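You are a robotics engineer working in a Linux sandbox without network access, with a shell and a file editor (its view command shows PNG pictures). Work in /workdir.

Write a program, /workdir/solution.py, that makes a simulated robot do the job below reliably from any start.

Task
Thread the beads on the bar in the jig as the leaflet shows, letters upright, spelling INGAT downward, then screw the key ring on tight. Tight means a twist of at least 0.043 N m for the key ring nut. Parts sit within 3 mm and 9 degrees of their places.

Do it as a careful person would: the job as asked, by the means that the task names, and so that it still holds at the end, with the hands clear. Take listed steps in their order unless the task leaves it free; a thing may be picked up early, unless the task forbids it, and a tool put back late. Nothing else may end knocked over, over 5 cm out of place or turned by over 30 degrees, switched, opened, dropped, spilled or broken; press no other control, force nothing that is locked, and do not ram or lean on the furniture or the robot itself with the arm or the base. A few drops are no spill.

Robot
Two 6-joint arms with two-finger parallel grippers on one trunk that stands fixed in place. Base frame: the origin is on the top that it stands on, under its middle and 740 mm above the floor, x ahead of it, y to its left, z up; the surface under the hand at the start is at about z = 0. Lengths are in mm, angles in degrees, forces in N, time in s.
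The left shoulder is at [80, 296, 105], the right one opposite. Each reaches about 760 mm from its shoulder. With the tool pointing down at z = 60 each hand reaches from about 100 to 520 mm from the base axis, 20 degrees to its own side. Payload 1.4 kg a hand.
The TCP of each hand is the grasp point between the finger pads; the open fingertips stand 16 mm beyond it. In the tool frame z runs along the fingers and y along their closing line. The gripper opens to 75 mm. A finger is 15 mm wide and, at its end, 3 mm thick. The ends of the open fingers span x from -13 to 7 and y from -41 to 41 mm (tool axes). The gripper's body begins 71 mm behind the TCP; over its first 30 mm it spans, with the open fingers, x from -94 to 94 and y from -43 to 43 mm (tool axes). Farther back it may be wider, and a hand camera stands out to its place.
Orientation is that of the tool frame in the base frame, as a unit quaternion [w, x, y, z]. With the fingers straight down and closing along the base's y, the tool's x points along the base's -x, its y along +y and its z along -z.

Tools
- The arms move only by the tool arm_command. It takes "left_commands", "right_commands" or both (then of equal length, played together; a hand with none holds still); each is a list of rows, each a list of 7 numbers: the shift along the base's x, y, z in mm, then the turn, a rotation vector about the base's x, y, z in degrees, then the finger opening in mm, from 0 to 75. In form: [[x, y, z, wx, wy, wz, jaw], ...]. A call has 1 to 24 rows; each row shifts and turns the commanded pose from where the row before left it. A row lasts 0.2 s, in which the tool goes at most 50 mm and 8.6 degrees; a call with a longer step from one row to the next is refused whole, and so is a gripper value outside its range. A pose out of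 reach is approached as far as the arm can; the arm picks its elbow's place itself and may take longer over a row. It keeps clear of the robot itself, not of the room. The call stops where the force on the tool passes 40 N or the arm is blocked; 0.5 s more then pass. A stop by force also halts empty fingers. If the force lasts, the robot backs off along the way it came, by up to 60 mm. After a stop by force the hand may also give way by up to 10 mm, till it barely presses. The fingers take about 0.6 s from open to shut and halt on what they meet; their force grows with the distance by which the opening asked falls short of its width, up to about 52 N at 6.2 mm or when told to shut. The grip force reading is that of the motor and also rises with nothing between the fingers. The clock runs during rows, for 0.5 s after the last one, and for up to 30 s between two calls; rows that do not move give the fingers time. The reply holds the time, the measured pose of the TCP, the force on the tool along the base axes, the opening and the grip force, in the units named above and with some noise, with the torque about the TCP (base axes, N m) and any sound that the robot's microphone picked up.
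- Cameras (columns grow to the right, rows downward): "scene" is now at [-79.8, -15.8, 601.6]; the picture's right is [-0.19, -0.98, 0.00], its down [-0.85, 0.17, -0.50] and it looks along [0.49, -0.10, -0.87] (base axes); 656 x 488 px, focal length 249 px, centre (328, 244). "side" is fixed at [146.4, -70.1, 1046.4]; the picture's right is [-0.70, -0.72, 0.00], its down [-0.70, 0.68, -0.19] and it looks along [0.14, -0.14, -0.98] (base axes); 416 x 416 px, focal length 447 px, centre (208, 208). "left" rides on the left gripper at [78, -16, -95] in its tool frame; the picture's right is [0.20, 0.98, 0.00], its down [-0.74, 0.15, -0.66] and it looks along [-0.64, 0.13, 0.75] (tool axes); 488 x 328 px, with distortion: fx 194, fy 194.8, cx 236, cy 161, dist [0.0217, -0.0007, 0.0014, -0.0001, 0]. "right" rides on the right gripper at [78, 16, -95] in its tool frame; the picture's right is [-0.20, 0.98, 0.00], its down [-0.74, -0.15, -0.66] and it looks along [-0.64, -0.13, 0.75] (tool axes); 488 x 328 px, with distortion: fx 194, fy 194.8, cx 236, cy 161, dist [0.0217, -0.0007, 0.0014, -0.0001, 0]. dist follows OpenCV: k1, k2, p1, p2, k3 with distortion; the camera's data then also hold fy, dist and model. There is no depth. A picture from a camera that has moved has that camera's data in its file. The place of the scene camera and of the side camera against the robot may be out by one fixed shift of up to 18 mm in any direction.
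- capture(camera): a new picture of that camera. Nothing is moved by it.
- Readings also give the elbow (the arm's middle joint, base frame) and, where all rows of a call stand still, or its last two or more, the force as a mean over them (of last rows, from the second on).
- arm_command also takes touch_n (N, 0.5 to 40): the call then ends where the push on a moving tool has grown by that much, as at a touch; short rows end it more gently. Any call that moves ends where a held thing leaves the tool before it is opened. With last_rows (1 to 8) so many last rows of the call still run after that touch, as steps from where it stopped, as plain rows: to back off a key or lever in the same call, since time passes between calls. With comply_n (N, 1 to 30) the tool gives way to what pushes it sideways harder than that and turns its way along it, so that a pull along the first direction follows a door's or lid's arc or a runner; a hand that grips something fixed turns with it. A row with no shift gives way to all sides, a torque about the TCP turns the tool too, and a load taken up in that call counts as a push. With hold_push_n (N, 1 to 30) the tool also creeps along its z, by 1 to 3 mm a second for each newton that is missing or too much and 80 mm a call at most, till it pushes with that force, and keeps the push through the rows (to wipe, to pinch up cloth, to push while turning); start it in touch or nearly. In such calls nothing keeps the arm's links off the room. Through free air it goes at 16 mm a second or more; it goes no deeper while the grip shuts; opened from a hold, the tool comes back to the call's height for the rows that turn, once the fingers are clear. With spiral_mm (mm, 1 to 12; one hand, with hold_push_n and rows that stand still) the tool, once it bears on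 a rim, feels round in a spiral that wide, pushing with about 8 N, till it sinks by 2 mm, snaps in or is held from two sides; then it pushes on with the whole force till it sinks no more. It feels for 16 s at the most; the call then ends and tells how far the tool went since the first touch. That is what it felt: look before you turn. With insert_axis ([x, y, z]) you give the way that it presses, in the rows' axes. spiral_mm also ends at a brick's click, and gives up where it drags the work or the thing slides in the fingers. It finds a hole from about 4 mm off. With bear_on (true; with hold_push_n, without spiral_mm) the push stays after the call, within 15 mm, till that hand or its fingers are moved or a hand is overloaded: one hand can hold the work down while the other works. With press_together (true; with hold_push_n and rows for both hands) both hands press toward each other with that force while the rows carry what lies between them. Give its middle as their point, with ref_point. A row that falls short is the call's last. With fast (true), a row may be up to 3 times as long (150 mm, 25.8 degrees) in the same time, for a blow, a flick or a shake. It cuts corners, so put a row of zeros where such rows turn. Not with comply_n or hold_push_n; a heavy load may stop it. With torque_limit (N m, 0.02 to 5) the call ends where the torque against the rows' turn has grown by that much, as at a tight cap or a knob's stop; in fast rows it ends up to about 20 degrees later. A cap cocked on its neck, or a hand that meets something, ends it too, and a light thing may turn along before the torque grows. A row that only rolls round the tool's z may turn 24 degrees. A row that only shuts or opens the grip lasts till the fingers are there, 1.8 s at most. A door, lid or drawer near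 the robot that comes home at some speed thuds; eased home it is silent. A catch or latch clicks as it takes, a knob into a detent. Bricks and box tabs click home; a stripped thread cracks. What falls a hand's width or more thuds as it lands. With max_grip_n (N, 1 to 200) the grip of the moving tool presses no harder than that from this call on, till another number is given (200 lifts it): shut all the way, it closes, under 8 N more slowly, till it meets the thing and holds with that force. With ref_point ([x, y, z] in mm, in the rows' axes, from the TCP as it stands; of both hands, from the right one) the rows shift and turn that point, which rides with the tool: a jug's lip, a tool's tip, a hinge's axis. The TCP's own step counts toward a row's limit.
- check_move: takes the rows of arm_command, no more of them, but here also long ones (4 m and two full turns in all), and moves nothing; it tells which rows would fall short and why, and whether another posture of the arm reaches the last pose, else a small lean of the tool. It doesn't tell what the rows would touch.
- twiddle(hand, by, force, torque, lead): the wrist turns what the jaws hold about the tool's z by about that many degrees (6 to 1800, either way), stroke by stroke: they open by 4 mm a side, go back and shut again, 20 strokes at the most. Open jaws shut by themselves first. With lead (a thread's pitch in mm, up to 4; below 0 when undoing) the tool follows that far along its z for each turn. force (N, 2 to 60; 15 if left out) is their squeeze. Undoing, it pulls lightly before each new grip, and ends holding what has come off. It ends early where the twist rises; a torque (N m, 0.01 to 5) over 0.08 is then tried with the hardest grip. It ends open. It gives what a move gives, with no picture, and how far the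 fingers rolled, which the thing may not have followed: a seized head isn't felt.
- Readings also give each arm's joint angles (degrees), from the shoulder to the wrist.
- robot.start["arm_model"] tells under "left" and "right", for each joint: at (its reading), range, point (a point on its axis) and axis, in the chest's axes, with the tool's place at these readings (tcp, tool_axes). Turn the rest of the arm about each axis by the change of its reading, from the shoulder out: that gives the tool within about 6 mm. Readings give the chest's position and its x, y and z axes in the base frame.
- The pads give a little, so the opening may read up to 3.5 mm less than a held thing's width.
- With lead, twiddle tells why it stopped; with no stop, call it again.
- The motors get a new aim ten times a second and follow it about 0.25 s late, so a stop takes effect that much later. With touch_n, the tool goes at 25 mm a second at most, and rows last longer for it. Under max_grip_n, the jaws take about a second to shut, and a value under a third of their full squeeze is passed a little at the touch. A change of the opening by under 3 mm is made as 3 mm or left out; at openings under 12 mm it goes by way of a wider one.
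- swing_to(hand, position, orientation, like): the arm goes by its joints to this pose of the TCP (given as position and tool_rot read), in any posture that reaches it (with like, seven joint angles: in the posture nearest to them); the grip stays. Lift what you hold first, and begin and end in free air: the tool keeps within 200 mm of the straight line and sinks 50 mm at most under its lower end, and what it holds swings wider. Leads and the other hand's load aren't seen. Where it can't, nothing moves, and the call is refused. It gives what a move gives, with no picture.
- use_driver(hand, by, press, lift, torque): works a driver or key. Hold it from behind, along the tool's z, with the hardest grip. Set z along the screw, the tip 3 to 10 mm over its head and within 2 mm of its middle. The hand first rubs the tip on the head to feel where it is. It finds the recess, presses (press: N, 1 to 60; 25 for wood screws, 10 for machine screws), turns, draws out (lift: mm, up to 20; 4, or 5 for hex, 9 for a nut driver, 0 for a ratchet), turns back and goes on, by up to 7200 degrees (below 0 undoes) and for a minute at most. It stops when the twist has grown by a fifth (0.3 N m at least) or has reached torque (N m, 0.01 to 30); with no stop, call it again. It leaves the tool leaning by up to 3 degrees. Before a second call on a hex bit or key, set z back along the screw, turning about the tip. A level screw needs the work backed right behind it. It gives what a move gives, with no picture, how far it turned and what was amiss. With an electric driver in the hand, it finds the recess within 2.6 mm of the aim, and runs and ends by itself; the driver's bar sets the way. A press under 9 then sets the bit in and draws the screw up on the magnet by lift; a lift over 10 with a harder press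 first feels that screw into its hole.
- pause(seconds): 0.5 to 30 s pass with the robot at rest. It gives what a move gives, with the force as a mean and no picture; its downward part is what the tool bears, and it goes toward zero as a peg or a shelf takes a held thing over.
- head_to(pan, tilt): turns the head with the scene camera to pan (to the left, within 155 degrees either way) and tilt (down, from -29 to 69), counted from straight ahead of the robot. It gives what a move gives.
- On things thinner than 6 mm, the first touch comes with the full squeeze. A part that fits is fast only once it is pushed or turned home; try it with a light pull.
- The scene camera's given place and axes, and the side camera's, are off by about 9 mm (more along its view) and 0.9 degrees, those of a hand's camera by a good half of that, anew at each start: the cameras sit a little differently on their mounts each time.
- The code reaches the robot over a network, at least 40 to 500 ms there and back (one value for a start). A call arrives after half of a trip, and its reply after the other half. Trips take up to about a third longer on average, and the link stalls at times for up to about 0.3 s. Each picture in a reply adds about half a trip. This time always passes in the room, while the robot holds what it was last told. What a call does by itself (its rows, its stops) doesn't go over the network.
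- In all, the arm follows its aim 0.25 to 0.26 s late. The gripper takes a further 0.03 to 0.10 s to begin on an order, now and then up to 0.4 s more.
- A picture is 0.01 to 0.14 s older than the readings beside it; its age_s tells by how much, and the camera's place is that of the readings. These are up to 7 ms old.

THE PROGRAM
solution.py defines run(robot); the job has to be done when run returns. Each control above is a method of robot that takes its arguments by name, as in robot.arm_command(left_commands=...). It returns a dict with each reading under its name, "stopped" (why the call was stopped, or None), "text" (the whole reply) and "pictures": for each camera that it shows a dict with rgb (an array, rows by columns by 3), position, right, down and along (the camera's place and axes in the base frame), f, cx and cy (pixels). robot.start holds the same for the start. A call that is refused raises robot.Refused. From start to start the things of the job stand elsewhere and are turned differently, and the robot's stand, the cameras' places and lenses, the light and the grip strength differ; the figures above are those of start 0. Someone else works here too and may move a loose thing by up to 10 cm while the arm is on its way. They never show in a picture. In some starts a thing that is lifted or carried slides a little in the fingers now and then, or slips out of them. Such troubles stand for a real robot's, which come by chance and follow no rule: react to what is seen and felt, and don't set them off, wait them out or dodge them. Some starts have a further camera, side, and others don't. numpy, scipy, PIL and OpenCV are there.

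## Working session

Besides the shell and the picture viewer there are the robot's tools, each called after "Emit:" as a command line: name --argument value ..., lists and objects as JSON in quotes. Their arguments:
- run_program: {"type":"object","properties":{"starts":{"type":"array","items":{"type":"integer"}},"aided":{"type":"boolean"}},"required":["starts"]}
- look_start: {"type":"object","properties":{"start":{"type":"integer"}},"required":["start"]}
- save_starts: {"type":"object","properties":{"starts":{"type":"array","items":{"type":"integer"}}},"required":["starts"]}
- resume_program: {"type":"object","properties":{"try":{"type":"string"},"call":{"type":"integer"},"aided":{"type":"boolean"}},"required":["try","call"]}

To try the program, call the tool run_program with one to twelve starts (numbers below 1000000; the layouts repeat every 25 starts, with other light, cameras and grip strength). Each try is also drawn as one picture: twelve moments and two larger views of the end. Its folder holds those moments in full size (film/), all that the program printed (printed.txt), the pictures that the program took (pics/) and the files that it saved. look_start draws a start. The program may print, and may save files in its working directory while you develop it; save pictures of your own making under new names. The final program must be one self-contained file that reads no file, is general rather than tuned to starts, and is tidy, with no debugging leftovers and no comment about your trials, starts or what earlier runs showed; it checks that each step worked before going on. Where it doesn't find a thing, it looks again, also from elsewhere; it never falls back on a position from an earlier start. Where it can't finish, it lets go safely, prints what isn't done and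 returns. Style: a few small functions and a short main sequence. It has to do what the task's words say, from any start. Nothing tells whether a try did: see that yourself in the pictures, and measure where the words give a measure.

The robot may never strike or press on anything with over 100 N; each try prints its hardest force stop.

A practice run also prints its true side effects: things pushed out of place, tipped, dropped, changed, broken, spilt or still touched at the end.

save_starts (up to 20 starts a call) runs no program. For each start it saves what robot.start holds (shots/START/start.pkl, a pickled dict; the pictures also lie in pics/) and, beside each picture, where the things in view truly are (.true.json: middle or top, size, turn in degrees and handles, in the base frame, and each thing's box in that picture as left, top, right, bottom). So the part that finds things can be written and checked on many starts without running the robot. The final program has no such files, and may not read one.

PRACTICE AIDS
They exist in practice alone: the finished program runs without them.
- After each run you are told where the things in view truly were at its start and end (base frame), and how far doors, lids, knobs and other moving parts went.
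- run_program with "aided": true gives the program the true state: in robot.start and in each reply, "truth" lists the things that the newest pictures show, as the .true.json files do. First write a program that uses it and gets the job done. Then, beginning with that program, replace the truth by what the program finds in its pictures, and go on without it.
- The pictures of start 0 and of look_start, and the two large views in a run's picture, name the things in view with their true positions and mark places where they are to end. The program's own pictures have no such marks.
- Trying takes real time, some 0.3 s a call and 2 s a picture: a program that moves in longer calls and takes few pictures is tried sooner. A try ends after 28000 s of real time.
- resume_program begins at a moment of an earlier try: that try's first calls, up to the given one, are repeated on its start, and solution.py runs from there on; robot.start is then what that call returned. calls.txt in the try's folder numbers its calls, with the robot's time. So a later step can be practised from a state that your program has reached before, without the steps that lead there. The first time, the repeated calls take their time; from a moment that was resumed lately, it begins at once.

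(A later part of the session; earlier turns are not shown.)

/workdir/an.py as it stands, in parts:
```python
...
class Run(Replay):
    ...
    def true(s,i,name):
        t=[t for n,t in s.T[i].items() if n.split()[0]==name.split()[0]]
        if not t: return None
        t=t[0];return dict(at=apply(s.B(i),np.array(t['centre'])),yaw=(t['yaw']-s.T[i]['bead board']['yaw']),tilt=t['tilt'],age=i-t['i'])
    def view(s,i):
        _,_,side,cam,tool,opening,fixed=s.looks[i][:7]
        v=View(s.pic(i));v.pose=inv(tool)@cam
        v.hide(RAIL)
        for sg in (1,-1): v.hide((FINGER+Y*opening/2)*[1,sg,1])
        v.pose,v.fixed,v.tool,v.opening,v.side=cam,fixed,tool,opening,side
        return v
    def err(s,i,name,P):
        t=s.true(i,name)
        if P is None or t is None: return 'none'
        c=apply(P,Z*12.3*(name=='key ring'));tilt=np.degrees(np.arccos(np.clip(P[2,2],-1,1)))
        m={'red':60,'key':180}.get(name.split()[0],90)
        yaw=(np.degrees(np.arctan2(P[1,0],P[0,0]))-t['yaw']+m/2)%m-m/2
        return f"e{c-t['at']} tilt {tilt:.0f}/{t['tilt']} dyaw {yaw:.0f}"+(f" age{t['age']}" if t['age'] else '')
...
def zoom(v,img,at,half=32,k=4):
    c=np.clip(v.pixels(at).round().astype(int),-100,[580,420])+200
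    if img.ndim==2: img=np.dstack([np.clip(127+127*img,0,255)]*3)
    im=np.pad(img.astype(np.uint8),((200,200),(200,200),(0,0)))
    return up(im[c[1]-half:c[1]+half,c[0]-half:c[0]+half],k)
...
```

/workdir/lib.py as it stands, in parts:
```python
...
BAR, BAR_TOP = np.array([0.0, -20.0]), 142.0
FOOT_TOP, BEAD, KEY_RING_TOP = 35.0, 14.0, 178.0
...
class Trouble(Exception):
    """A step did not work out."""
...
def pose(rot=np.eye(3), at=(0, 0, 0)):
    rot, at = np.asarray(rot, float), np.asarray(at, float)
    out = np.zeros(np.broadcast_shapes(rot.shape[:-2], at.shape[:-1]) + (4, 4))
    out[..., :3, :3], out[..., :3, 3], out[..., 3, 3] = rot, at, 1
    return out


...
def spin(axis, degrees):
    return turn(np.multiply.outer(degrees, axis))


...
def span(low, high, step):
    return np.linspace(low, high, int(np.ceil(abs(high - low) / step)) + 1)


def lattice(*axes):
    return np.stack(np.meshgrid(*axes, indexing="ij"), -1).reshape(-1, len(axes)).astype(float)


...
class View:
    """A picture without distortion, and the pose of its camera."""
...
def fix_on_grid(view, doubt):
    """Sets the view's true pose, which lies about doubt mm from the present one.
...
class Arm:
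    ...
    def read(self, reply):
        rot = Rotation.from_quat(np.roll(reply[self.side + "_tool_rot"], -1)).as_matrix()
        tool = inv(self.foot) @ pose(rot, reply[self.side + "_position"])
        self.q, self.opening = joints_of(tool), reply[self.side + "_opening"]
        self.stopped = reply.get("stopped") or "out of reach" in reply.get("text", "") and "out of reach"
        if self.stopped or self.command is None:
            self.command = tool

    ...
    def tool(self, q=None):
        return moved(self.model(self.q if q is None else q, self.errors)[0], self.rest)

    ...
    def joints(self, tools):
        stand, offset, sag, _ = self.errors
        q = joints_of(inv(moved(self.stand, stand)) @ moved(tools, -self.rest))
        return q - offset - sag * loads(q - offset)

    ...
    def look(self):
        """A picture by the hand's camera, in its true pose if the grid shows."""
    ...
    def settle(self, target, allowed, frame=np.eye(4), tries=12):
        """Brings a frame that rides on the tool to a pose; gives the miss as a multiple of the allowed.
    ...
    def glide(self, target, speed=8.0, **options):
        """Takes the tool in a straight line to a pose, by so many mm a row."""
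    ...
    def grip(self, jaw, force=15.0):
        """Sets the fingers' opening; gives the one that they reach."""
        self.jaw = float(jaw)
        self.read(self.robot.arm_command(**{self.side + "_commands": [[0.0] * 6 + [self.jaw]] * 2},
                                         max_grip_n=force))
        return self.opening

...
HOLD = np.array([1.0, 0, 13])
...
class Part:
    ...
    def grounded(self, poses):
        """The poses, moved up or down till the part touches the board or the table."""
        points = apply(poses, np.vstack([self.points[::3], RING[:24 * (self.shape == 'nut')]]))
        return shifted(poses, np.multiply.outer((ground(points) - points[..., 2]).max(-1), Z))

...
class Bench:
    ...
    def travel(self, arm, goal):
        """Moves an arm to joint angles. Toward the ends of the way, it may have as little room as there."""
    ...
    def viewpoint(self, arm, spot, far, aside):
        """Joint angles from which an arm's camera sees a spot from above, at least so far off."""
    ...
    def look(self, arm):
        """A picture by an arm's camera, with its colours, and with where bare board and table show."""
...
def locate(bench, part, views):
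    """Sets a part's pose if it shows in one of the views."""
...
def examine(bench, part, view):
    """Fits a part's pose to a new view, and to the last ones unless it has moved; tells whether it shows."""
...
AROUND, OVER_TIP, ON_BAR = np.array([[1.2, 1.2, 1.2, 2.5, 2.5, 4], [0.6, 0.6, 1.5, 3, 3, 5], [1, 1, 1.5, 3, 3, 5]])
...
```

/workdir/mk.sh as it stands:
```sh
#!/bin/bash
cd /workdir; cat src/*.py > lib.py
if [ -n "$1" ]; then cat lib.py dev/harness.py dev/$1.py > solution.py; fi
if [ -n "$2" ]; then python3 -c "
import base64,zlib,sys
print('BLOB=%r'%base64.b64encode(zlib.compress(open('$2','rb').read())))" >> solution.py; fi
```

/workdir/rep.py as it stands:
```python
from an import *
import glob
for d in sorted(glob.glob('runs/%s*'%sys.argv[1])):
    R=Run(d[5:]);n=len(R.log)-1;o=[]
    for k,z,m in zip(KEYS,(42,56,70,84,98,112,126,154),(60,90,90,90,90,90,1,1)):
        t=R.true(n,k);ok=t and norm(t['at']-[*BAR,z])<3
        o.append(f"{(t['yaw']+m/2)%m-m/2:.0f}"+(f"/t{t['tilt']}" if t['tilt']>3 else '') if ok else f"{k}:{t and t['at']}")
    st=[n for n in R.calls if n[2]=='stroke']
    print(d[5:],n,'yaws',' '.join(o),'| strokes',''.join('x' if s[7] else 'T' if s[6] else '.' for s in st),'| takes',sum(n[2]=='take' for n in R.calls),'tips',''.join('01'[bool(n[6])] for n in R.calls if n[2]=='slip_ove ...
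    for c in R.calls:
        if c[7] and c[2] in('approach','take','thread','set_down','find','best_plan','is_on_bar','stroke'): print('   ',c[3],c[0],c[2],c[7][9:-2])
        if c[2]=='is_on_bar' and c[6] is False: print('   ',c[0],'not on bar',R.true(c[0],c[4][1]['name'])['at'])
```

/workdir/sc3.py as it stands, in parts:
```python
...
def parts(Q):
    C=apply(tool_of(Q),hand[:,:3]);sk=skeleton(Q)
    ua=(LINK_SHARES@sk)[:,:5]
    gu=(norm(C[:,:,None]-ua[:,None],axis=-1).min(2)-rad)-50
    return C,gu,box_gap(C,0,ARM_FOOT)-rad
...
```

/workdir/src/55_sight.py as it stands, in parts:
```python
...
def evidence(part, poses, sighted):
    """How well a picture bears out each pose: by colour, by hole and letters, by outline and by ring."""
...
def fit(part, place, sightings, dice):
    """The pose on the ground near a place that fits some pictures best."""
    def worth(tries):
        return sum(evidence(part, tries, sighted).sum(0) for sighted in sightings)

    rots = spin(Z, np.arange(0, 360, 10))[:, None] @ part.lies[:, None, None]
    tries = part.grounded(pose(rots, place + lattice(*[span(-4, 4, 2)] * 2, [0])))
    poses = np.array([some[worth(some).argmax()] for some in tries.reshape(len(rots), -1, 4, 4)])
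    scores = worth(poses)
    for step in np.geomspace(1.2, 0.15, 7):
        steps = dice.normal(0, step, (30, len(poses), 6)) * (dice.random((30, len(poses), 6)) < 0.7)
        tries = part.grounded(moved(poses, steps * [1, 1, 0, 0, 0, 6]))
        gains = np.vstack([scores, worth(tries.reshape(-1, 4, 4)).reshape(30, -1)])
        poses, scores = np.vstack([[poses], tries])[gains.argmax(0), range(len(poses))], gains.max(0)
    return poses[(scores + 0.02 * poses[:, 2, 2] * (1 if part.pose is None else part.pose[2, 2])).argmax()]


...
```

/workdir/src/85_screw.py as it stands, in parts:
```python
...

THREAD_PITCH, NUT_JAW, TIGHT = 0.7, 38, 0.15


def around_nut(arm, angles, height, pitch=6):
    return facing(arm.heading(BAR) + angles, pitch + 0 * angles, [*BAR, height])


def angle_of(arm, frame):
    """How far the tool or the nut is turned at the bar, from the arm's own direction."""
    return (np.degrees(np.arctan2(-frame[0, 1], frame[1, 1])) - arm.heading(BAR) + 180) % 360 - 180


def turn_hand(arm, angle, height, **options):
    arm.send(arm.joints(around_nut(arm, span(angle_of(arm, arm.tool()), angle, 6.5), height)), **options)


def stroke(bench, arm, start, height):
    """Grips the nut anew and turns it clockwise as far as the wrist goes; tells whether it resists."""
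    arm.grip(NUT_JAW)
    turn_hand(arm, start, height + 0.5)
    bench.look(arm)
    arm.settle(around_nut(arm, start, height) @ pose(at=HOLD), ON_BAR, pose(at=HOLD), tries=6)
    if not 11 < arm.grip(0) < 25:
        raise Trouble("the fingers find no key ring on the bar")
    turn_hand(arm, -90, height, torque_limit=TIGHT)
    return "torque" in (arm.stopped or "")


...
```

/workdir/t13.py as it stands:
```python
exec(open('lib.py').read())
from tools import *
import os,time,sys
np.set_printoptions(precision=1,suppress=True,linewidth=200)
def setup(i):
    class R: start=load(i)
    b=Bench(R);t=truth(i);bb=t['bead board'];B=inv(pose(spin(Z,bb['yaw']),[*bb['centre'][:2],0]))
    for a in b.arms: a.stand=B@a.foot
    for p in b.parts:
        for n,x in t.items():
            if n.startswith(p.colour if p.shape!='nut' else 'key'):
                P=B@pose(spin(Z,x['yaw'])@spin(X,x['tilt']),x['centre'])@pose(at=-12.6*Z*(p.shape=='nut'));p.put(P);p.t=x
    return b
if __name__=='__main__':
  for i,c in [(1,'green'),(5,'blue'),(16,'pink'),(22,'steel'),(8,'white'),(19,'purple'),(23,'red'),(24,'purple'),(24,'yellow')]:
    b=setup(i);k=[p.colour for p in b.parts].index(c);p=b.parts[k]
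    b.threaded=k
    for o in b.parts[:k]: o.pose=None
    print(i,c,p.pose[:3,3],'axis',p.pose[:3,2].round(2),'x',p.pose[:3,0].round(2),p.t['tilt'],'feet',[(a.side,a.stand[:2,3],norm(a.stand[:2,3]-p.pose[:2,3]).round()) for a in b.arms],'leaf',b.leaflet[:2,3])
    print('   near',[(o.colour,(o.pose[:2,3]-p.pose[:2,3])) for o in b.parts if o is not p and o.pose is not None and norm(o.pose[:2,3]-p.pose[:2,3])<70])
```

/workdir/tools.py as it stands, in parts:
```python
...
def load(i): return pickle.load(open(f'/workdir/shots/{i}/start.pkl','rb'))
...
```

Emit:
resume_program --try "033_start105" --call 503 --aided true

```text
start 105: the program ran to its end; ended at 1322 s after 34 calls; force stops 0; side effects: none; picture: runs/035_start105/film.png
truly, at the start (base frame, mm): red flower bead middle [491.0, -293.0, 15.0], turned 129.0 degrees; purple letter bead middle [474.0, -112.0, 15.0], turned -35.0 degrees; blue letter bead middle [690.0, -291.0, 9.0], turned -135.0 degrees; green letter bead middle [408.0, -101.0, 15.0], turned 29.0 degrees; yellow letter bead middle [337.0, -10.0, 15.0], turned 98.0 degrees; pink letter bead middle [194.0, -93.0, 15.0], turned -166.0 degrees; white round bead middle [220.0, -21.0, 15.0], turned 141.0 degrees; key ring nut middle [397.0, -278.0, 15.0], turned -170.0 degrees; charm bar middle [389.0, -170.0, 76.0], turned -45.0 degrees; bead board middle [403.0, -156.0, 15.0], turned -45.0 degrees; teal letter bead middle [548.0, -237.0, 15.0], turned -55.0 degrees; orange letter bead middle [371.0, -53.0, 15.0], turned -48.0 degrees; bead charm leaflet middle [605.0, 1.0, 133.0], turned -51.0 degrees
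truly, at the end (base frame, mm): red flower bead middle [389.0, -170.0, 42.0], turned 122.0 degrees; purple letter bead middle [389.0, -169.0, 56.0], turned 42.0 degrees; blue letter bead middle [389.0, -170.0, 70.0], turned 133.0 degrees; green letter bead middle [388.0, -170.0, 84.0], turned 43.0 degrees; yellow letter bead middle [388.0, -170.0, 98.0], turned 132.0 degrees; pink letter bead middle [388.0, -170.0, 112.0], turned -138.0 degrees; white round bead middle [388.0, -170.0, 126.0], turned 138.0 degrees; key ring nut middle [389.0, -170.0, 154.0], turned 15.0 degrees; bead board middle [403.0, -156.0, 15.0], turned -45.0 degrees; orange letter bead middle [371.0, -53.0, 15.0], turned -48.0 degrees; teal letter bead middle [548.0, -237.0, 15.0], turned -55.0 degrees; bead charm leaflet middle [605.0, 1.0, 133.0], turned -51.0 degrees
grip -85.8 nut 134.0 bar None white 136.0 T 0.0 F [1.7, 0.3, 0.6] 12.7 28.4 
12 -24.2 nut 70.0 bar None white 136.0 T 0.04 F [-3.0, -1.1, -0.2] 12.7 28.0 
14 -12.5 nut 57.0 bar None white 136.0 T 0.03 F [-2.8, -0.7, 0.0] 12.7 28.1 
16 -0.5 nut 44.0 bar None white 136.0 T 0.07 F [-2.2, -1.3, 0.3] 12.7 28.3 
17 2.6 nut 41.0 bar None white 136.0 T 0.04 F [-0.1, -0.1, 0.5] 12.7 28.1 
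18 5.6 nut 38.0 bar None white 135.0 T 0.07 F [2.6, 0.2, 2.3] 12.7 28.5 
19 11.3 nut 32.0 bar None white 135.0 T 0.06 F [0.8, 1.5, 0.8] 12.7 28.1 
20 17.0 nut 25.0 bar None white 135.0 T 0.08 F [2.2, 1.2, 1.7] 12.7 28.1 
21 22.9 nut 19.0 bar None white 134.0 T 0.09 F [1.9, 2.4, 0.3] 12.7 28.3 
22 28.8 nut 13.0 bar None white 134.0 T 0.11 F [2.8, 1.3, 2.0] 12.7 28.4 
23 34.4 nut 8.0 bar None white 132.0 T 0.19 F [2.9, 2.2, 0.7] 12.7 28.4 
24 40.5 nut 8.0 bar None white 132.0 T 0.2 F [1.9, 1.8, 1.3] 12.9 29.0 
25 45.4 nut 5.0 bar None white 129.0 T 0.38 F [3.1, 2.3, 1.9] 13.0 29.3 
26 50.1 nut 3.0 bar None white 127.0 T 0.67 F [5.0, 1.6, 2.6] 13.4 32.2 
27 56.6 nut 3.0 bar None white 128.0 T 0.68 F [4.9, 2.1, 1.1] 14.6 34.0 
28 63.0 nut 4.0 bar None white 128.0 T 0.58 F [4.6, 0.3, 1.8] 15.5 34.6 
29 70.0 nut 6.0 bar None white 130.0 T 0.41 F [4.4, 0.7, 2.9] 16.0 32.5 
open 72.2 nut 15.0 bar None white 138.0 T 0.02 F [1.7, 1.0, 1.4] 37.9 0.1
```

```bash
cd /workdir && export OMP_NUM_THREADS=1 && python3 - <<'E'
def between(f,a,b,new):
    s=open(f).read();i=s.index(a);j=s.index(b,i) if b else len(s);open(f,'w').write(s[:i]+new+s[j:])
between('src/85_screw.py','THREAD_PITCH','def around_nut','''THREAD_PITCH, NUT_JAW, NUT_GRIP, TIGHT = 0.7, 38, 28, 0.15


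''')
between('src/85_screw.py','def stroke(',None,'''def stroke(bench, arm, start, end, height):
    """Grips the nut anew and turns it clockwise; tells whether it resists on the way."""
    arm.grip(NUT_JAW)
    turn_hand(arm, start, height + 0.5)
    bench.look(arm)
    arm.settle(around_nut(arm, start, height) @ pose(at=HOLD), ON_BAR, pose(at=HOLD), tries=6)
    if not 11 < arm.grip(0, NUT_GRIP) < 25:
        raise Trouble("the fingers find no key ring on the bar")
    turn_hand(arm, end, height, torque_limit=TIGHT)
    return "torque" in (arm.stopped or "")


def screw_tight(bench, arm, placed):
    """Turns the nut on the bar's tip till it resists, and does so again in a new grip.

    Each grip follows the ring, which has to stay flat between the fingers.
    """
    ring, height = angle_of(arm, placed), BAR_TOP + 3
    above = around_nut(arm, 0.0, height + 45, 28)
    arm.jaw = NUT_JAW
    bench.travel(arm, arm.joints(above))
    arm.glide(around_nut(arm, 0.0, height))
    try:
        for _ in range(24):
            start = min((ring + 70) % 180 - 70, 100)
            resists = stroke(bench, arm, start, -85, height)
            ring = angle_of(arm, arm.tool())
            height = max(height - THREAD_PITCH * (start - ring) / 360, FOOT_TOP + 7 * BEAD + 8)
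            if resists and stroke(bench, arm, ring + 12, ring - 22, height):
                return
            ring = angle_of(arm, arm.tool())
        raise Trouble("the key ring does not get tight")
    finally:
        arm.grip(NUT_JAW)
        turn_hand(arm, 0, height + 2)
        arm.glide(above)


''')
E
./mk.sh full; cat > s2.py <<'E'
from an import *
import glob
for d in sorted(glob.glob('runs/02[6-9]*')+glob.glob('runs/03[23]*')):
    try: R=Run(d[5:])
    except Exception: continue
    for c in R.calls:
        if c[2]=='take' and c[4][2]['name']=='red bead' and not c[7] and c[4][3][4]:
            g=c[4][3][1];h=np.degrees(np.arctan2(-g[0,1],g[1,1]))
            th=[x for x in R.calls if x[2]=='thread' and x[3]>=c[0]][0]
            e=R.err(c[0],'red bead',c[5][1]['tool']@c[5][1]['held']);t=R.true(th[0],'red')
            print(d[5:],'head',round(h)%60,'jaw',c[5][1]['opening'],'before',R.err(c[3],'red bead',c[4][2]['pose'])[-8:],'after',e[-8:],'end',round((t['yaw']+30)%60-30))
E
python3 s2.py
```

```text
027_start101 head 0 jaw 16.0 before 0 dyaw 1 after 0 dyaw 1 end -4
028_start101 head 30 jaw 15.6 before  dyaw -1 after 0 dyaw 0 end 22
028_start104 head 0 jaw 16.3 before  dyaw -2 after  dyaw -3 end 1
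029_start100 head 0 jaw 16.6 before  dyaw -2 after  dyaw -1 end 16
029_start104 head 0 jaw 16.3 before 0 dyaw 1 after  dyaw -0 end 4
029_start105 head 0 jaw 16.0 before  dyaw -3 after  dyaw -2 end -4
032_start100 head 0 jaw 16.6 before  dyaw -1 after  dyaw -1 end 5
033_start100 head 0 jaw 16.6 before 0 dyaw 0 after 1 dyaw 1 end 8
033_start103 head 30 jaw 16.0 before  dyaw -5 after  dyaw -4 end 5
033_start105 head 0 jaw 16.0 before  dyaw -1 after  dyaw -1 end -12
033_start107 head 30 jaw 15.6 before  dyaw -0 after  dyaw -2 end 5
```

```bash
cd /workdir && export OMP_NUM_THREADS=1 && cat > s3.py <<'E'
from an import *
for d in ('028_start101','029_start100','033_start105','033_start100'):
    R=Run(d);th=[x for x in R.calls if x[2]=='thread'][0]
    print(d,[(round((R.true(i,'red')['yaw']+30)%60-30),int(R.true(i,'red')['at'][2]),int(R.log[i][2].get(th[4][1]['side']+'_opening',0))) for i in range(th[3]+1,th[0]+3)])
E
python3 s3.py
```

```text
028_start101 [(-1, 164, 15), (-1, 164, 0), (-1, 158, 15), (-1, 158, 0), (-1, 150, 15), (-1, 152, 15), (-1, 152, 15), (-1, 150, 15), (-1, 152, 15), (-1, 152, 15), (-1, 144, 15), (-1, 139, 15), (22, 42, 29), (22, 42, 29), (22, 42, 29), (22, 42, 0)]
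029_start100 [(14, 162, 15), (14, 162, 0), (15, 157, 15), (15, 157, 0), (16, 152, 15), (16, 152, 15), (16, 145, 15), (16, 138, 15), (16, 42, 29), (16, 42, 29), (16, 42, 29), (16, 42, 0)]
033_start105 [(-12, 165, 15), (-12, 165, 0), (-12, 153, 15), (-12, 153, 0), (-12, 151, 15), (-13, 152, 15), (-13, 148, 15), (-12, 146, 15), (-11, 146, 15), (-11, 139, 15), (-12, 42, 29), (-12, 42, 29), (-12, 42, 29), (-12, 42, 29)]
033_start100 [(-1, 166, 16), (-1, 166, 0), (-1, 157, 16), (-1, 157, 0), (-1, 152, 16), (-1, 152, 16), (-1, 152, 16), (-2, 152, 16), (-1, 152, 16), (-1, 145, 16), (-2, 145, 16), (-2, 141, 16), (-1, 140, 16), (8, 42, 29), (8, 42, 29), (8, 42, 29), (8, 42, 0)]
```

Emit:
run_program --starts '[103,110,113,112,114]' --aided true

```text
start 103: the program ran to its end; ended at 1509 s after 572 calls; force stops 0; side effects: none; picture: runs/036_start103/film.png
truly, at the start (base frame, mm): red flower bead middle [331.0, -55.0, 15.0], turned 2.0 degrees; purple letter bead middle [209.0, 90.0, 15.0], turned -29.0 degrees; blue letter bead middle [375.0, 43.0, 15.0], turned -55.0 degrees; green letter bead middle [353.0, 227.0, 15.0], turned -124.0 degrees; yellow letter bead middle [182.0, -181.0, 15.0], turned 32.0 degrees; pink letter bead middle [491.0, 196.0, 15.0], turned -150.0 degrees; white round bead middle [409.0, 312.0, 15.0], turned 97.0 degrees; key ring nut middle [68.0, -73.0, 15.0], turned -148.0 degrees; orange letter bead middle [407.0, 88.0, 15.0], turned -138.0 degrees; charm bar middle [290.0, 71.0, 76.0], turned -135.0 degrees; teal letter bead middle [223.0, -88.0, 15.0], turned -145.0 degrees; bead board middle [304.0, 57.0, 15.0], turned -135.0 degrees; bead charm leaflet middle [516.0, -124.0, 133.0], turned -131.0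 degrees
truly, at the end (base frame, mm): red flower bead middle [290.0, 70.0, 42.0], turned -11.0 degrees; purple letter bead middle [290.0, 70.0, 56.0], turned -49.0 degrees; blue letter bead middle [290.0, 70.0, 70.0], turned -50.0 degrees; green letter bead middle [290.0, 70.0, 84.0], turned -140.0 degrees; yellow letter bead middle [290.0, 70.0, 98.0], turned 43.0 degrees; pink letter bead middle [290.0, 70.0, 112.0], turned -138.0 degrees; white round bead middle [290.0, 70.0, 126.0], turned 80.0 degrees; key ring nut middle [290.0, 71.0, 154.0], turned -48.0 degrees; charm bar middle [290.0, 71.0, 76.0], turned -138.0 degrees; bead board middle [304.0, 56.0, 15.0], turned -135.0 degrees; orange letter bead middle [407.0, 88.0, 15.0], turned -138.0 degrees; teal letter bead middle [223.0, -89.0, 15.0], turned -145.0 degrees; bead charm leaflet middle [516.0, -124.0, 133.0], turned -131.0 degrees
Trying again: the purple bead did not come up.
Trying again: the fingers do not get around the key ring.
The beads are on the bar and the key ring is tight.
calls 573 cpu 198

start 110: the program did not end by itself; ended at 746 s after 270 calls; force stops 0; side effects: none; picture: runs/036_start110/film.png
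truly, at the start (base frame, mm): red flower bead middle [378.0, -112.0, 15.0], turned 99.0 degrees; purple letter bead middle [210.0, -18.0, 15.0], turned 92.0 degrees; blue letter bead middle [380.0, -320.0, 15.0], turned 122.0 degrees; green letter bead middle [341.0, -45.0, 15.0], turned -169.0 degrees; yellow letter bead middle [337.0, -103.0, 15.0], turned -157.0 degrees; pink letter bead middle [101.0, -12.0, 15.0], turned -141.0 degrees; white round bead middle [206.0, -124.0, 15.0], turned -169.0 degrees; key ring nut middle [314.0, -264.0, 15.0], turned -64.0 degrees; teal letter bead middle [477.0, -237.0, 15.0], turned -55.0 degrees; charm bar middle [318.0, -170.0, 76.0], turned -45.0 degrees; bead board middle [332.0, -156.0, 15.0], turned -45.0 degrees; orange letter bead middle [301.0, -53.0, 15.0], turned -48.0 degrees; bead charm leaflet middle [543.0, -21.0, 133.0], turned -47.0 degrees
truly, at the end (base frame, mm): red flower bead middle [318.0, -170.0, 42.0], turned 67.0 degrees; purple letter bead middle [319.0, -170.0, 56.0], turned 136.0 degrees; blue letter bead middle [318.0, -170.0, 70.0], turned 135.0 degrees; green letter bead middle [319.0, -170.0, 84.0], turned -135.0 degrees; yellow letter bead middle [318.0, -170.0, 98.0], turned -135.0 degrees; pink letter bead middle [319.0, -169.0, 112.0], turned -134.0 degrees; white round bead middle [318.0, -169.0, 126.0], turned -159.0 degrees; key ring nut middle [221.0, -45.0, 27.0], turned 85.0 degrees; orange letter bead middle [301.0, -53.0, 15.0], turned -48.0 degrees; charm bar middle [318.0, -170.0, 76.0], turned -45.0 degrees; bead board middle [332.0, -156.0, 15.0], turned -45.0 degrees; bead charm leaflet middle [543.0, -21.0, 133.0], turned -47.0 degrees; teal letter bead middle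 [477.0, -237.0, 15.0], turned -55.0 degrees

start 113: the program ran to its end; ended at 1186 s after 492 calls; force stops 0; side effects: none; picture: runs/036_start113/film.png
truly, at the start (base frame, mm): red flower bead middle [453.0, -339.0, 15.0], turned -26.0 degrees; purple letter bead middle [402.0, -129.0, 15.0], turned 108.0 degrees; blue letter bead middle [390.0, -287.0, 15.0], turned 45.0 degrees; green letter bead middle [320.0, -276.0, 15.0], turned 148.0 degrees; yellow letter bead middle [279.0, 42.0, 15.0], turned 34.0 degrees; pink letter bead middle [550.0, -216.0, 15.0], turned 178.0 degrees; white round bead middle [183.0, -120.0, 15.0], turned -137.0 degrees; key ring nut middle [562.0, -338.0, 15.0], turned 138.0 degrees; charm bar middle [354.0, -205.0, 76.0], turned -45.0 degrees; teal letter bead middle [513.0, -272.0, 15.0], turned -55.0 degrees; bead board middle [368.0, -191.0, 15.0], turned -45.0 degrees; orange letter bead middle [336.0, -88.0, 15.0], turned -48.0 degrees; bead charm leaflet middle [623.0, -74.0, 133.0], turned -38.0 degrees
truly, at the end (base frame, mm): red flower bead middle [353.0, -205.0, 42.0], turned -49.0 degrees; purple letter bead middle [353.0, -206.0, 56.0], turned 44.0 degrees; blue letter bead middle [353.0, -205.0, 70.0], turned 49.0 degrees; green letter bead middle [353.0, -206.0, 84.0], turned -138.0 degrees; yellow letter bead middle [353.0, -205.0, 98.0], turned 43.0 degrees; pink letter bead middle [353.0, -205.0, 112.0], turned -135.0 degrees; white round bead middle [353.0, -205.0, 126.0], turned -141.0 degrees; key ring nut middle [354.0, -205.0, 154.0], turned -168.0 degrees; charm bar middle [354.0, -205.0, 76.0], turned -46.0 degrees; bead board middle [368.0, -191.0, 15.0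], turned -45.0 degrees; orange letter bead middle [336.0, -88.0, 15.0], turned -48.0 degrees; teal letter bead middle [513.0, -272.0, 15.0], turned -55.0 degrees; bead charm leaflet middle [623.0, -74.0, 133.0], turned -38.0 degrees
Trying again: the right arm was stopped: stopped in row 6 (right hand): the held thing left the tool; the commanded pose is now the measured one.
The beads are on the bar and the key ring is tight.
calls 493 cpu 184

start 112: the program ran to its end; ended at 1469 s after 575 calls; force stops 0; side effects: none; picture: runs/036_start112/film.png
truly, at the start (base frame, mm): red flower bead middle [371.0, -142.0, 8.0], turned 178.0 degrees; purple letter bead middle [216.0, 118.0, 15.0], turned -19.0 degrees; blue letter bead middle [309.0, 153.0, 15.0], turned 105.0 degrees; green letter bead middle [182.0, 428.0, 15.0], turned 74.0 degrees; yellow letter bead middle [376.0, 222.0, 15.0], turned -42.0 degrees; pink letter bead middle [332.0, 78.0, 15.0], turned 78.0 degrees; white round bead middle [303.0, 339.0, 15.0], turned -90.0 degrees; key ring nut middle [198.0, 8.0, 15.0], turned -40.0 degrees; orange letter bead middle [325.0, 250.0, 15.0], turned -93.0 degrees; bead charm leaflet middle [535.0, 242.0, 133.0], turned -89.0 degrees; charm bar middle [255.0, 155.0, 76.0], turned -90.0 degrees; bead board middle [275.0, 155.0, 15.0], turned -90.0 degrees; teal letter bead middle [320.0, -5.0, 15.0], turned -100.0 degrees
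truly, at the end (base frame, mm): red flower bead middle [255.0, 154.0, 42.0], turned 87.0 degrees; purple letter bead middle [256.0, 155.0, 56.0], turned 97.0 degrees; blue letter bead middle [255.0, 154.0, 70.0], turned 98.0 degrees; green letter bead middle [255.0, 154.0, 84.0], turned -168.0 degrees; yellow letter bead middle [255.0, 154.0, 98.0], turned 5.0 degrees; pink letter bead middle [255.0, 154.0, 112.0], turned 95.0 degrees; white round bead middle [255.0, 154.0, 126.0], turned -81.0 degrees; key ring nut middle [255.0, 155.0, 154.0], turned -19.0 degrees; charm bar middle [255.0, 155.0, 76.0], turned -93.0 degrees; bead board middle [275.0, 155.0, 15.0], turned -90.0 degrees; orange letter bead middle [325.0, 250.0, 15.0], turned -93.0 degrees; teal letter bead middle [320.0, -5.0, 15.0], turned -100.0 degrees; bead charm leaflet middle [535.0, 242.0, 133.0], turned -89.0 degrees
Trying again: the red bead does not lie still.
Trying again: the red bead does not lie still.
Trying again: the left arm was stopped: stopped in row 13 (left hand): the held thing left the tool; the commanded pose is now the measured one.
The beads are on the bar and the key ring is tight.
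calls 576 cpu 223

start 114: the program ran to its end; ended at 1375 s after 548 calls; force stops 0; side effects: none; picture: runs/036_start114/film.png
truly, at the start (base frame, mm): red flower bead middle [476.0, -288.0, 15.0], turned -21.0 degrees; purple letter bead middle [170.0, -175.0, 7.0], turned 106.0 degrees; blue letter bead middle [254.0, -210.0, 15.0], turned -118.0 degrees; green letter bead middle [471.0, -109.0, 7.0], turned -64.0 degrees; yellow letter bead middle [427.0, -344.0, 15.0], turned -3.0 degrees; pink letter bead middle [383.0, -197.0, 15.0], turned 123.0 degrees; white round bead middle [234.0, -121.0, 15.0], turned -60.0 degrees; key ring nut middle [460.0, -159.0, 15.0], turned -71.0 degrees; teal letter bead middle [477.0, -237.0, 15.0], turned -55.0 degrees; charm bar middle [318.0, -170.0, 76.0], turned -45.0 degrees; bead board middle [332.0, -156.0, 15.0], turned -45.0 degrees; orange letter bead middle [301.0, -53.0, 15.0], turned -48.0 degrees; bead charm leaflet middle [509.0, 31.0, 133.0], turned -46.0 degrees
truly, at the end (base frame, mm): red flower bead middle [319.0, -169.0, 42.0], turned -47.0 degrees; purple letter bead middle [318.0, -170.0, 56.0], turned -137.0 degrees; blue letter bead middle [318.0, -170.0, 70.0], turned -45.0 degrees; green letter bead middle [318.0, -169.0, 84.0], turned 44.0 degrees; yellow letter bead middle [318.0, -170.0, 98.0], turned 44.0 degrees; pink letter bead middle [318.0, -170.0, 112.0], turned -136.0 degrees; white round bead middle [318.0, -170.0, 126.0], turned -61.0 degrees; key ring nut middle [318.0, -169.0, 154.0], turned -167.0 degrees; charm bar middle [318.0, -169.0, 76.0], turned -47.0 degrees; bead board middle [332.0, -155.0, 15.0], turned -45.0 degrees; orange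 letter bead middle [301.0, -53.0, 15.0], turned -48.0 degrees; teal letter bead middle [477.0, -237.0, 15.0], turned -55.0 degrees; bead charm leaflet middle [509.0, 31.0, 133.0], turned -46.0 degrees
Trying again: the fingers do not get around the purple bead.
Trying again: the fingers do not get around the purple bead.
The beads are on the bar and the key ring is tight.
calls 549 cpu 222
```

```bash
cd /workdir && export OMP_NUM_THREADS=1; ls runs/036_start110/; cat runs/036_start110/printed.txt; tail -5 runs/036_start110/calls.txt; ls runs/036_start110/pics | tail -3; mv runs/036_start110 runs/x36_start110; python3 rep.py 036; mv runs/x36_start110 runs/036_start110; free -m
```

```text
calls.txt
film
film.png
pics
printed.txt
solution.py
266 732.3 s arm_command
267 732.8 s capture
268 744.0 s arm_command
269 745.5 s arm_command
270 746.0 s capture
315_right.png
319_right.json
319_right.png
036_start103 572 yaws 4 -4 -5 -5 -2 -3 0 0 | strokes ............TT | takes 13 tips 111111101
    62 66 take the purple bead did not come up
    269 270 take the fingers do not get around the key ring
036_start112 575 yaws -3/t180 7 8 12 5 5 0 0 | strokes ............T..TT | takes 15 tips 11111111
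    233 234 thread the left arm was stopped: stopped in row 13 (left hand): the held thing left the tool; the commanded pose is now the measured one
    241 not on bar [-216.   80.   15.]
036_start113 492 yaws -4 -1 4 -3 -2 0 0 0 | strokes ............TT | takes 13 tips 11111111
    71 72 thread the right arm was stopped: stopped in row 6 (right hand): the held thing left the tool; the commanded pose is now the measured one
    79 not on bar [-68.6 -12.   15. ]
036_start114 548 yaws -2 -2 0 -1 -1 -1 0 0 | strokes ............TT | takes 15 tips 11111111
    56 68 take the fingers do not get around the purple bead
    79 91 take the fingers do not get around the purple bead
               total        used        free      shared  buff/cache   available
Mem:            3984         365        3466          13         375        3618
Swap:              0           0           0
```

```bash
cd /workdir && dmesg 2>/dev/null | tail -5; ls -la --time-style=full-iso runs/036_start*/calls.txt runs/036_start110/pics/319* runs/036_start110/pics/315* runs/036_start110/film.png runs/036_start*/pics/000_scene.png; cat runs/036_start110/pics/319_right.json; cat /sys/fs/cgroup/memory.max /sys/fs/cgroup/memory.events 2>/dev/null; ps aux --sort=-rss | head -5 | cut -c1-200
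```

```text
-rw-r--r-- 1 agent agent   13273 1970-01-01 00:00:00.000000000 +0000 runs/036_start103/calls.txt
-rw-r--r-- 1 agent agent  481964 1970-01-01 00:00:00.000000000 +0000 runs/036_start103/pics/000_scene.png
-rw-r--r-- 1 agent agent    6012 1970-01-01 00:00:00.000000000 +0000 runs/036_start110/calls.txt
-rw-r--r-- 1 agent agent 1353338 1970-01-01 00:00:00.000000000 +0000 runs/036_start110/film.png
-rw-r--r-- 1 agent agent  439869 1970-01-01 00:00:00.000000000 +0000 runs/036_start110/pics/000_scene.png
-rw-r--r-- 1 agent agent     274 1970-01-01 00:00:00.000000000 +0000 runs/036_start110/pics/315_right.json
-rw-r--r-- 1 agent agent  236009 1970-01-01 00:00:00.000000000 +0000 runs/036_start110/pics/315_right.png
-rw-r--r-- 1 agent agent     274 1970-01-01 00:00:00.000000000 +0000 runs/036_start110/pics/319_right.json
-rw-r--r-- 1 agent agent  230551 1970-01-01 00:00:00.000000000 +0000 runs/036_start110/pics/319_right.png
-rw-r--r-- 1 agent agent   13200 1970-01-01 00:00:00.000000000 +0000 runs/036_start112/calls.txt
-rw-r--r-- 1 agent agent  486204 1970-01-01 00:00:00.000000000 +0000 runs/036_start112/pics/000_scene.png
-rw-r--r-- 1 agent agent   11210 1970-01-01 00:00:00.000000000 +0000 runs/036_start113/calls.txt
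-rw-r--r-- 1 agent agent  375843 1970-01-01 00:00:00.000000000 +0000 runs/036_start113/pics/000_scene.png
-rw-r--r-- 1 agent agent   12579 1970-01-01 00:00:00.000000000 +0000 runs/036_start114/calls.txt
-rw-r--r-- 1 agent agent  454703 1970-01-01 00:00:00.000000000 +0000 runs/036_start114/pics/000_scene.png
{"position": [107.7, -97.0, 145.0], "right": [-0.534, 0.8074, -0.2509], "down": [0.3024, 0.4594, 0.8352], "along": [0.7896, 0.3701, -0.4895], "f": 194.0, "cx": 236.0, "cy": 161.0, "fy": 194.8, "dist": [0.0217, -0.0007, 0.0014, -0.0001, 0], "model": "radial", "age_s": 0.051}USER       PID %CPU %MEM    VSZ   RSS TTY      STAT START   TIME COMMAND
root         1  0.3  0.3  66132 13964 ?        S<Ll Dec25   1:17 /process_api --firecracker-init --addr 0.0.0.0:2024 --max-ws-buffer-size 32768 --block-local-connections --log-vsock-port 5002 --contro
agent     8254  0.0  0.1   7112  4208 ?        R    05:26   0:00 ps aux --sort=-rss
agent      444  0.0  0.0   5964  3496 ?        Ss   Dec25   0:00 bash /dev/fd/3
```

View /workdir/runs/036_start110/pics/319_right.png

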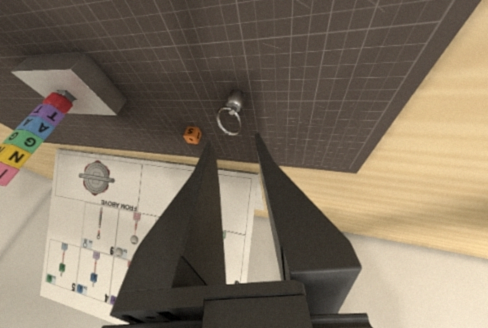

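```bash
cd /workdir && export OMP_NUM_THREADS=1 OPENBLAS_NUM_THREADS=1 && cat > t23.py <<'E'
from t13 import *
import json,tracemalloc,faulthandler
from PIL import Image
faulthandler.enable()
def pic(n):
    p=json.load(open(f'runs/036_start110/pics/{n}.json'));p['rgb']=np.array(Image.open(f'runs/036_start110/pics/{n}.png').convert('RGB'));return p
b=setup(10);B=inv(pose(spin(Z,-45),[332,-156,0]));a=b.arms[0];b.threaded=7;nut=b.parts[7]
tracemalloc.start()
def peak(tag,t): print(tag,round(tracemalloc.get_traced_memory()[1]/1e6),'MB',round(time.time()-t,1),'s');tracemalloc.reset_peak()
t=time.time();v=View(pic('319_right'));v.pose=B@v.pose;fix_on_grid(v,15);v.fixed=True;a.look=lambda:v;v=b.look(a);peak('look',t)
nut.pose=B@pose(spin(Z,85),[221,-45,15]);nut.sightings=[]
for k in range(4): t=time.time();print(examine(b,nut,v),nut.pose[:3,3]);peak('examine',t)
t=time.time();locate(b,nut,[v]);peak('locate',t)
b=setup(10);a=b.arms[0]
for p in (b.parts[7],b.parts[6],b.parts[0],b.parts[1]):
  for f in (plan_threading,plan_moving,plan_pinching):
    t=time.time();f(b,a,p);peak(p.name+f.__name__,t)
t=time.time();b.viewpoint(a,np.zeros(3),150,None);peak('viewpoint',t)
t=time.time();b=setup(10);peak('bench',t)
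E
python3 t23.py
```

```text
look 35 MB 0.1 s
True [-157.6   -0.5   15. ]
examine 456 MB 1.7 s
True [-157.6   -0.5   15. ]
examine 459 MB 4.3 s
True [-157.6   -0.4   15. ]
examine 461 MB 7.0 s
True [-157.6   -0.5   15. ]
examine 464 MB 8.6 s
locate 468 MB 6.2 s
key ringplan_threading 47 MB 0.0 s
key ringplan_moving 72 MB 0.6 s
key ringplan_pinching 73 MB 1.1 s
white beadplan_threading 61 MB 0.2 s
white beadplan_moving 135 MB 1.1 s
white beadplan_pinching 104 MB 1.1 s
red beadplan_threading 29 MB 0.0 s
red beadplan_moving 85 MB 0.5 s
red beadplan_pinching 85 MB 1.2 s
purple beadplan_threading 20 MB 0.0 s
purple beadplan_moving 83 MB 0.4 s
purple beadplan_pinching 86 MB 1.1 s
viewpoint 69 MB 4.3 s
bench 55 MB 1.7 s
```

```bash
cd /workdir && export OMP_NUM_THREADS=1 OPENBLAS_NUM_THREADS=1 && python3 - <<'E'
def sub(f,a,b):
    s=open(f).read();assert s.count(a)==1,(f,a);open(f,'w').write(s.replace(a,b))
sub('src/55_sight.py','''        return sum(evidence(part, tries, sighted).sum(0) for sighted in sightings)

    rots = spin(Z, np.arange(0, 360, 10))[:, None] @ part.lies[:, None, None]
    tries = part.grounded(pose(rots, place + lattice(*[span(-4, 4, 2)] * 2, [0])))
    poses = np.array([some[worth(some).argmax()] for some in tries.reshape(len(rots), -1, 4, 4)])
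''','''        return np.array([sum(evidence(part, some, sighted).sum(0) for sighted in sightings) for some in tries])

    places, poses = place + lattice(*[span(-4, 4, 2)] * 2, [0]), []
    for lie in part.lies:
        tries = part.grounded(pose(spin(Z, np.arange(0, 360, 10))[:, None] @ lie, places))
        poses.append(tries.reshape(-1, 4, 4)[worth(tries).argmax()])
    poses = np.array(poses)
''')
sub('src/55_sight.py','scores = worth(poses)\n','scores = worth([poses])[0]\n')
sub('src/55_sight.py','worth(tries.reshape(-1, 4, 4)).reshape(30, -1)]','worth(tries.reshape(6, -1, 4, 4)).reshape(30, -1)]')
E
./mk.sh full; python3 t23.py 2>&1 | head -10; sed -i 's/^tracemalloc.start()/#/' t23.py;  python3 t23.py 2>&1 | grep -E "examine|locate|viewp"
python3 an.py 036_start112 0 75 approach,take,best_plan,find,examine; python3 an.py 036_start114 45 110 approach,take,best_plan,find;  python3 an.py 036_start103 50 80 approach,take,best_plan,find;
```

```text
look 35 MB 0.1 s
True [-157.6   -0.5   15. ]
examine 27 MB 2.3 s
True [-157.6   -0.5   15. ]
examine 30 MB 6.3 s
True [-157.6   -0.4   15. ]
examine 32 MB 8.1 s
True [-157.6   -0.5   15. ]
examine 35 MB 10.2 s
locate 39 MB 6.3 s
examine 0 MB 1.6 s
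examine 0 MB 4.9 s
examine 0 MB 6.7 s
examine 0 MB 8.3 s
locate 0 MB 5.0 s
viewpoint 0 MB 1.4 s
24-24F examine red bead True [297.6  96.7   7.7] e[ 0.6  0.7 -0.3] tilt 90/90 dyaw 13 
26-26F examine red bead True [297.1  95.9   7.7] e[ 0.1 -0.1 -0.3] tilt 90/90 dyaw 9 
21-26F find red bead None [297.1  95.9   7.7] e[ 0.1 -0.1 -0.3] tilt 90/90 dyaw 9 
26-26F best_plan ease 8.0 threads False jaw 23.13669855373557 
28-28F examine red bead True [297.5  96.4   7. ] e[ 0.5  0.4 -1. ] tilt 0/90 dyaw 5 
26-29 approach red bead False [297.5  96.4   7. ] e[ 0.5  0.4 -1. ] tilt 0/90 dyaw 5 
29-29 best_plan ease 8.0 threads True jaw 30.0 
31-31F examine red bead True [297.6  96.3   7. ] e[ 0.6  0.3 -1. ] tilt 0/90 dyaw 8 
33-33F examine red bead True [297.6  96.6   7.7] e[ 0.6  0.6 -0.3] tilt 90/90 dyaw 9 
29-34 approach red bead False [297.6  96.6   7.7] e[ 0.6  0.6 -0.3] tilt 90/90 dyaw 9 
34-34 best_plan ease 8.0 threads False jaw 30.0 
36-36F examine red bead True [297.3  96.4   7.7] e[ 0.3  0.4 -0.3] tilt 90/90 dyaw 17 
34-37 approach red bead False [297.3  96.4   7.7] e[ 0.3  0.4 -0.3] tilt 90/90 dyaw 17 
41-41F examine red bead True [297.3  96.5   7.7] e[ 0.3  0.5 -0.3] tilt 90/90 dyaw -25 
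43-43F examine red bead True [297.4  96.1   7.7] e[ 0.4  0.1 -0.3] tilt 90/90 dyaw -14 
39-43F find red bead None [297.4  96.1   7.7] e[ 0.4  0.1 -0.3] tilt 90/90 dyaw -14 
43-43F best_plan ease 8.0 threads False jaw 30.0 
45-45F examine red bead True [297.7  96.2   7. ] e[ 0.7  0.2 -1. ] tilt 0/90 dyaw 9 
43-46 approach red bead False [297.7  96.2   7. ] e[ 0.7  0.2 -1. ] tilt 0/90 dyaw 9 
46-46 best_plan ease 8.0 threads True jaw 30.0 
48-48F examine red bead True [297.   95.9   7.7] e[-0.  -0.1 -0.3] tilt 90/90 dyaw -9 
46-49 approach red bead False [297.   95.9   7.7] e[-0.  -0.1 -0.3] tilt 90/90 dyaw -9 
49-49 best_plan ease 8.0 threads False jaw 30.0 
51-51F examine red bead True [297.2  96.    7.7] e[ 0.2  0.  -0.3] tilt 90/90 dyaw -6 
53-53F examine red bead True [298.3  96.1   7. ] e[ 1.3  0.1 -1. ] tilt 0/90 dyaw 11 
49-54 approach red bead False [298.3  96.1   7. ] e[ 1.3  0.1 -1. ] tilt 0/90 dyaw 11 
58-58F examine red bead True [297.8  96.2   7. ] e[ 0.8  0.2 -1. ] tilt 0/90 dyaw 8 
60-60F examine red bead True [297.4  96.2   7. ] e[ 0.4  0.2 -1. ] tilt 0/90 dyaw 7 
56-60F find red bead None [297.4  96.2   7. ] e[ 0.4  0.2 -1. ] tilt 0/90 dyaw 7 
60-60F best_plan ease 8.0 threads True jaw 30.0 
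62-62F examine red bead True [297.2  96.3   7. ] e[ 0.2  0.3 -1. ] tilt 0/90 dyaw 12 
64-64F examine red bead True [297.3  96.1   7.7] e[ 0.3  0.1 -0.3] tilt 90/90 dyaw -4 
60-65 approach red bead False [297.3  96.1   7.7] e[ 0.3  0.1 -0.3] tilt 90/90 dyaw -4 
65-65 best_plan ease 8.0 threads False jaw 30.0 
67-67F examine red bead True [297.4  96.2   7.7] e[ 0.4  0.2 -0.3] tilt 90/90 dyaw -0 
69-69F examine red bead True [297.7  96.3   7.7] e[ 0.7  0.3 -0.3] tilt 90/90 dyaw 3 
65-69F approach red bead True [297.7  96.3   7.7] e[ 0.7  0.3 -0.3] tilt 90/90 dyaw 3 
48-52F find purple bead None [-101.4 -128.     7. ] e[-0.3 -0.   0. ] tilt 180/0 dyaw 2 
52-52F best_plan ease 5.3 threads False jaw 27.0 
52-56F approach purple bead True [-101.4 -128.     7. ] e[-0.3 -0.   0. ] tilt 180/0 dyaw 2 
56-68 take  Trouble('the fingers do not get around the purple bead')
70-75F find purple bead None [-101.2 -128.3    7. ] e[-0.8  0.4  0. ] tilt 180/0 dyaw 0 
75-75F best_plan ease 4.7 threads False jaw 27.0 
75-79F approach purple bead True [-101.2 -128.2    7. ] e[-0.8  0.4  0. ] tilt 180/0 dyaw 2 
79-91 take  Trouble('the fingers do not get around the purple bead')
93-98F find purple bead None [-101.2 -128.3    7. ] e[-0.8  0.4  0. ] tilt 180/0 dyaw 0 
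98-98F best_plan ease 2.3 threads False jaw 27.0 
98-104 approach purple bead False [-101.4 -128.3    7. ] e[-0.9  0.4  0. ] tilt 0/0 dyaw -0 
104-104 best_plan ease 2.0 threads False jaw 27.0 
104-108u approach purple bead True [-101.5 -128.1    7. ] e[-1.1  0.6  0. ] tilt 0/0 dyaw 2 
52-57F find purple bead None [ 43.5 -90.9  15. ] e[-0.3 -0.4  0. ] tilt 0/0 dyaw 0 
57-57F best_plan ease 8.0 threads True jaw 27.0 
57-62F approach purple bead True [ 43.5 -90.9  15. ] e[-0.3 -0.4  0. ] tilt 0/0 dyaw 0 
62-66 take None jaw 0.0 held [ 1.4 -0.  13.2] e[-3.5 -3.1 41.3] tilt 1/0 dyaw -0 true [ 46. -67.  15.] Trouble('the purple bead did not come up')
68-72F find purple bead None [ 44.9 -87.2  15. ] e[-1.1 -0.2 -0. ] tilt 0/0 dyaw 1 
72-72F best_plan ease 8.0 threads True jaw 27.0 
72-76F approach purple bead True [ 44.9 -87.2  15. ] e[-1.1 -0.3  0. ] tilt 0/0 dyaw 1 
76-80 take None jaw 13.8 held [ 1.3 -0.  12.7] e[ 0.4 -0.1 -0.3] tilt 1/0 dyaw 0 true [ 44.5 -67.   57. ] 
```

```bash
cd /workdir && export OMP_NUM_THREADS=1 OPENBLAS_NUM_THREADS=1 && cat w1.py; cat > w2.py <<'E'
from an import *
rows=[]
for spec in sys.argv[1:]:
    run,key,ids=spec.split(':');R=Run(run);row=[]
    for i in map(int,ids.split(',')):
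        v=R.view(i);at=R.true(i,key)['at'];far=norm(v.pose[:3,3]-at);h=int(16*194/far)
        row.append(cv2.resize(zoom(v,v.rgb,at,h,1),(200,200),interpolation=cv2.INTER_CUBIC))
        print(i,round(far),end='; ')
    rows.append(np.hstack(row+[row[0]*0]*(7-len(row))))
cv2.imwrite('tmp/m.png',np.vstack(rows)[...,::-1])
E
python3 w2.py 036_start112:red:24,26,28,31,33,58,60 036_start114:purple:50,52,54,56,73,75,77 036_start114:purple:96,98,100,103,106,108
```

```text
from an import *
# w1.py RUN key:id[:x,y,z] ... picture crop, likeness
R=Run(sys.argv[1]);a=[];lab=[]
for spec in sys.argv[2:]:
    key,i,*at=spec.split(':');i=int(i);v=full_view(R,i);at=np.array(eval(at[0]),float) if at else R.true(i,key)['at'];far=norm(at-v.pose[:3,3]);h=int(max(12,40*150/far))
    a+=[cv2.resize(zoom(v,x,at,h,1),(200,200),interpolation=cv2.INTER_CUBIC) for x in(255*(v.rgb/255)**.7,likeness(v,PARTS[key],far))];lab+=[spec,f"{far:.0f} {v.sample(np.dstack([v.tint.real,v.tint.imag]),at+[[3,3,6]])[0].round(2).tolist()}"]
montage(a,6,'m',lab)
24 157; 26 165; 28 153; 31 153; 33 134; 58 154; 60 162; 50 165; 52 161; 54 159; 56 137; Traceback (most recent call last):
  File "/workdir/w2.py", line 6, in <module>
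    v=R.view(i);at=R.true(i,key)['at'];far=norm(v.pose[:3,3]-at);h=int(16*194/far)
  File "/workdir/an.py", line 20, in view
    _,_,side,cam,tool,opening,fixed=s.looks[i][:7]
                                    ~~~~~~~^^^
KeyError: 73
```

View /workdir/tmp/m.png

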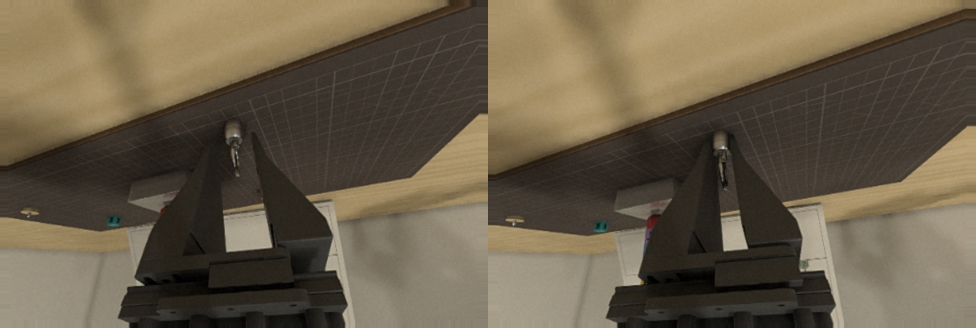

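```bash
cd /workdir && export OMP_NUM_THREADS=1 OPENBLAS_NUM_THREADS=1 && python3 - <<'E'
s=open('w2.py').read()
s=s.replace("for i in map(int,ids.split(',')):","lo,hi=map(int,ids.split('-'))\n    for i in [i for i in R.looks if lo<=i<=hi][:7]:")
open('w2.py','w').write(s)
E
python3 w2.py 036_start112:red:24-34 036_start112:red:56-69 036_start114:purple:50-79 036_start114:purple:95-108
```

```text
24 157; 26 165; 28 153; 31 153; 33 134; 58 154; 60 162; 62 153; 64 135; 67 150; 69 135; 50 165; 52 161; 54 159; 56 137; 72 167; 75 163; 77 168; 95 160; 98 159; 101 155; 103 134; 106 157; 108 135; 
```

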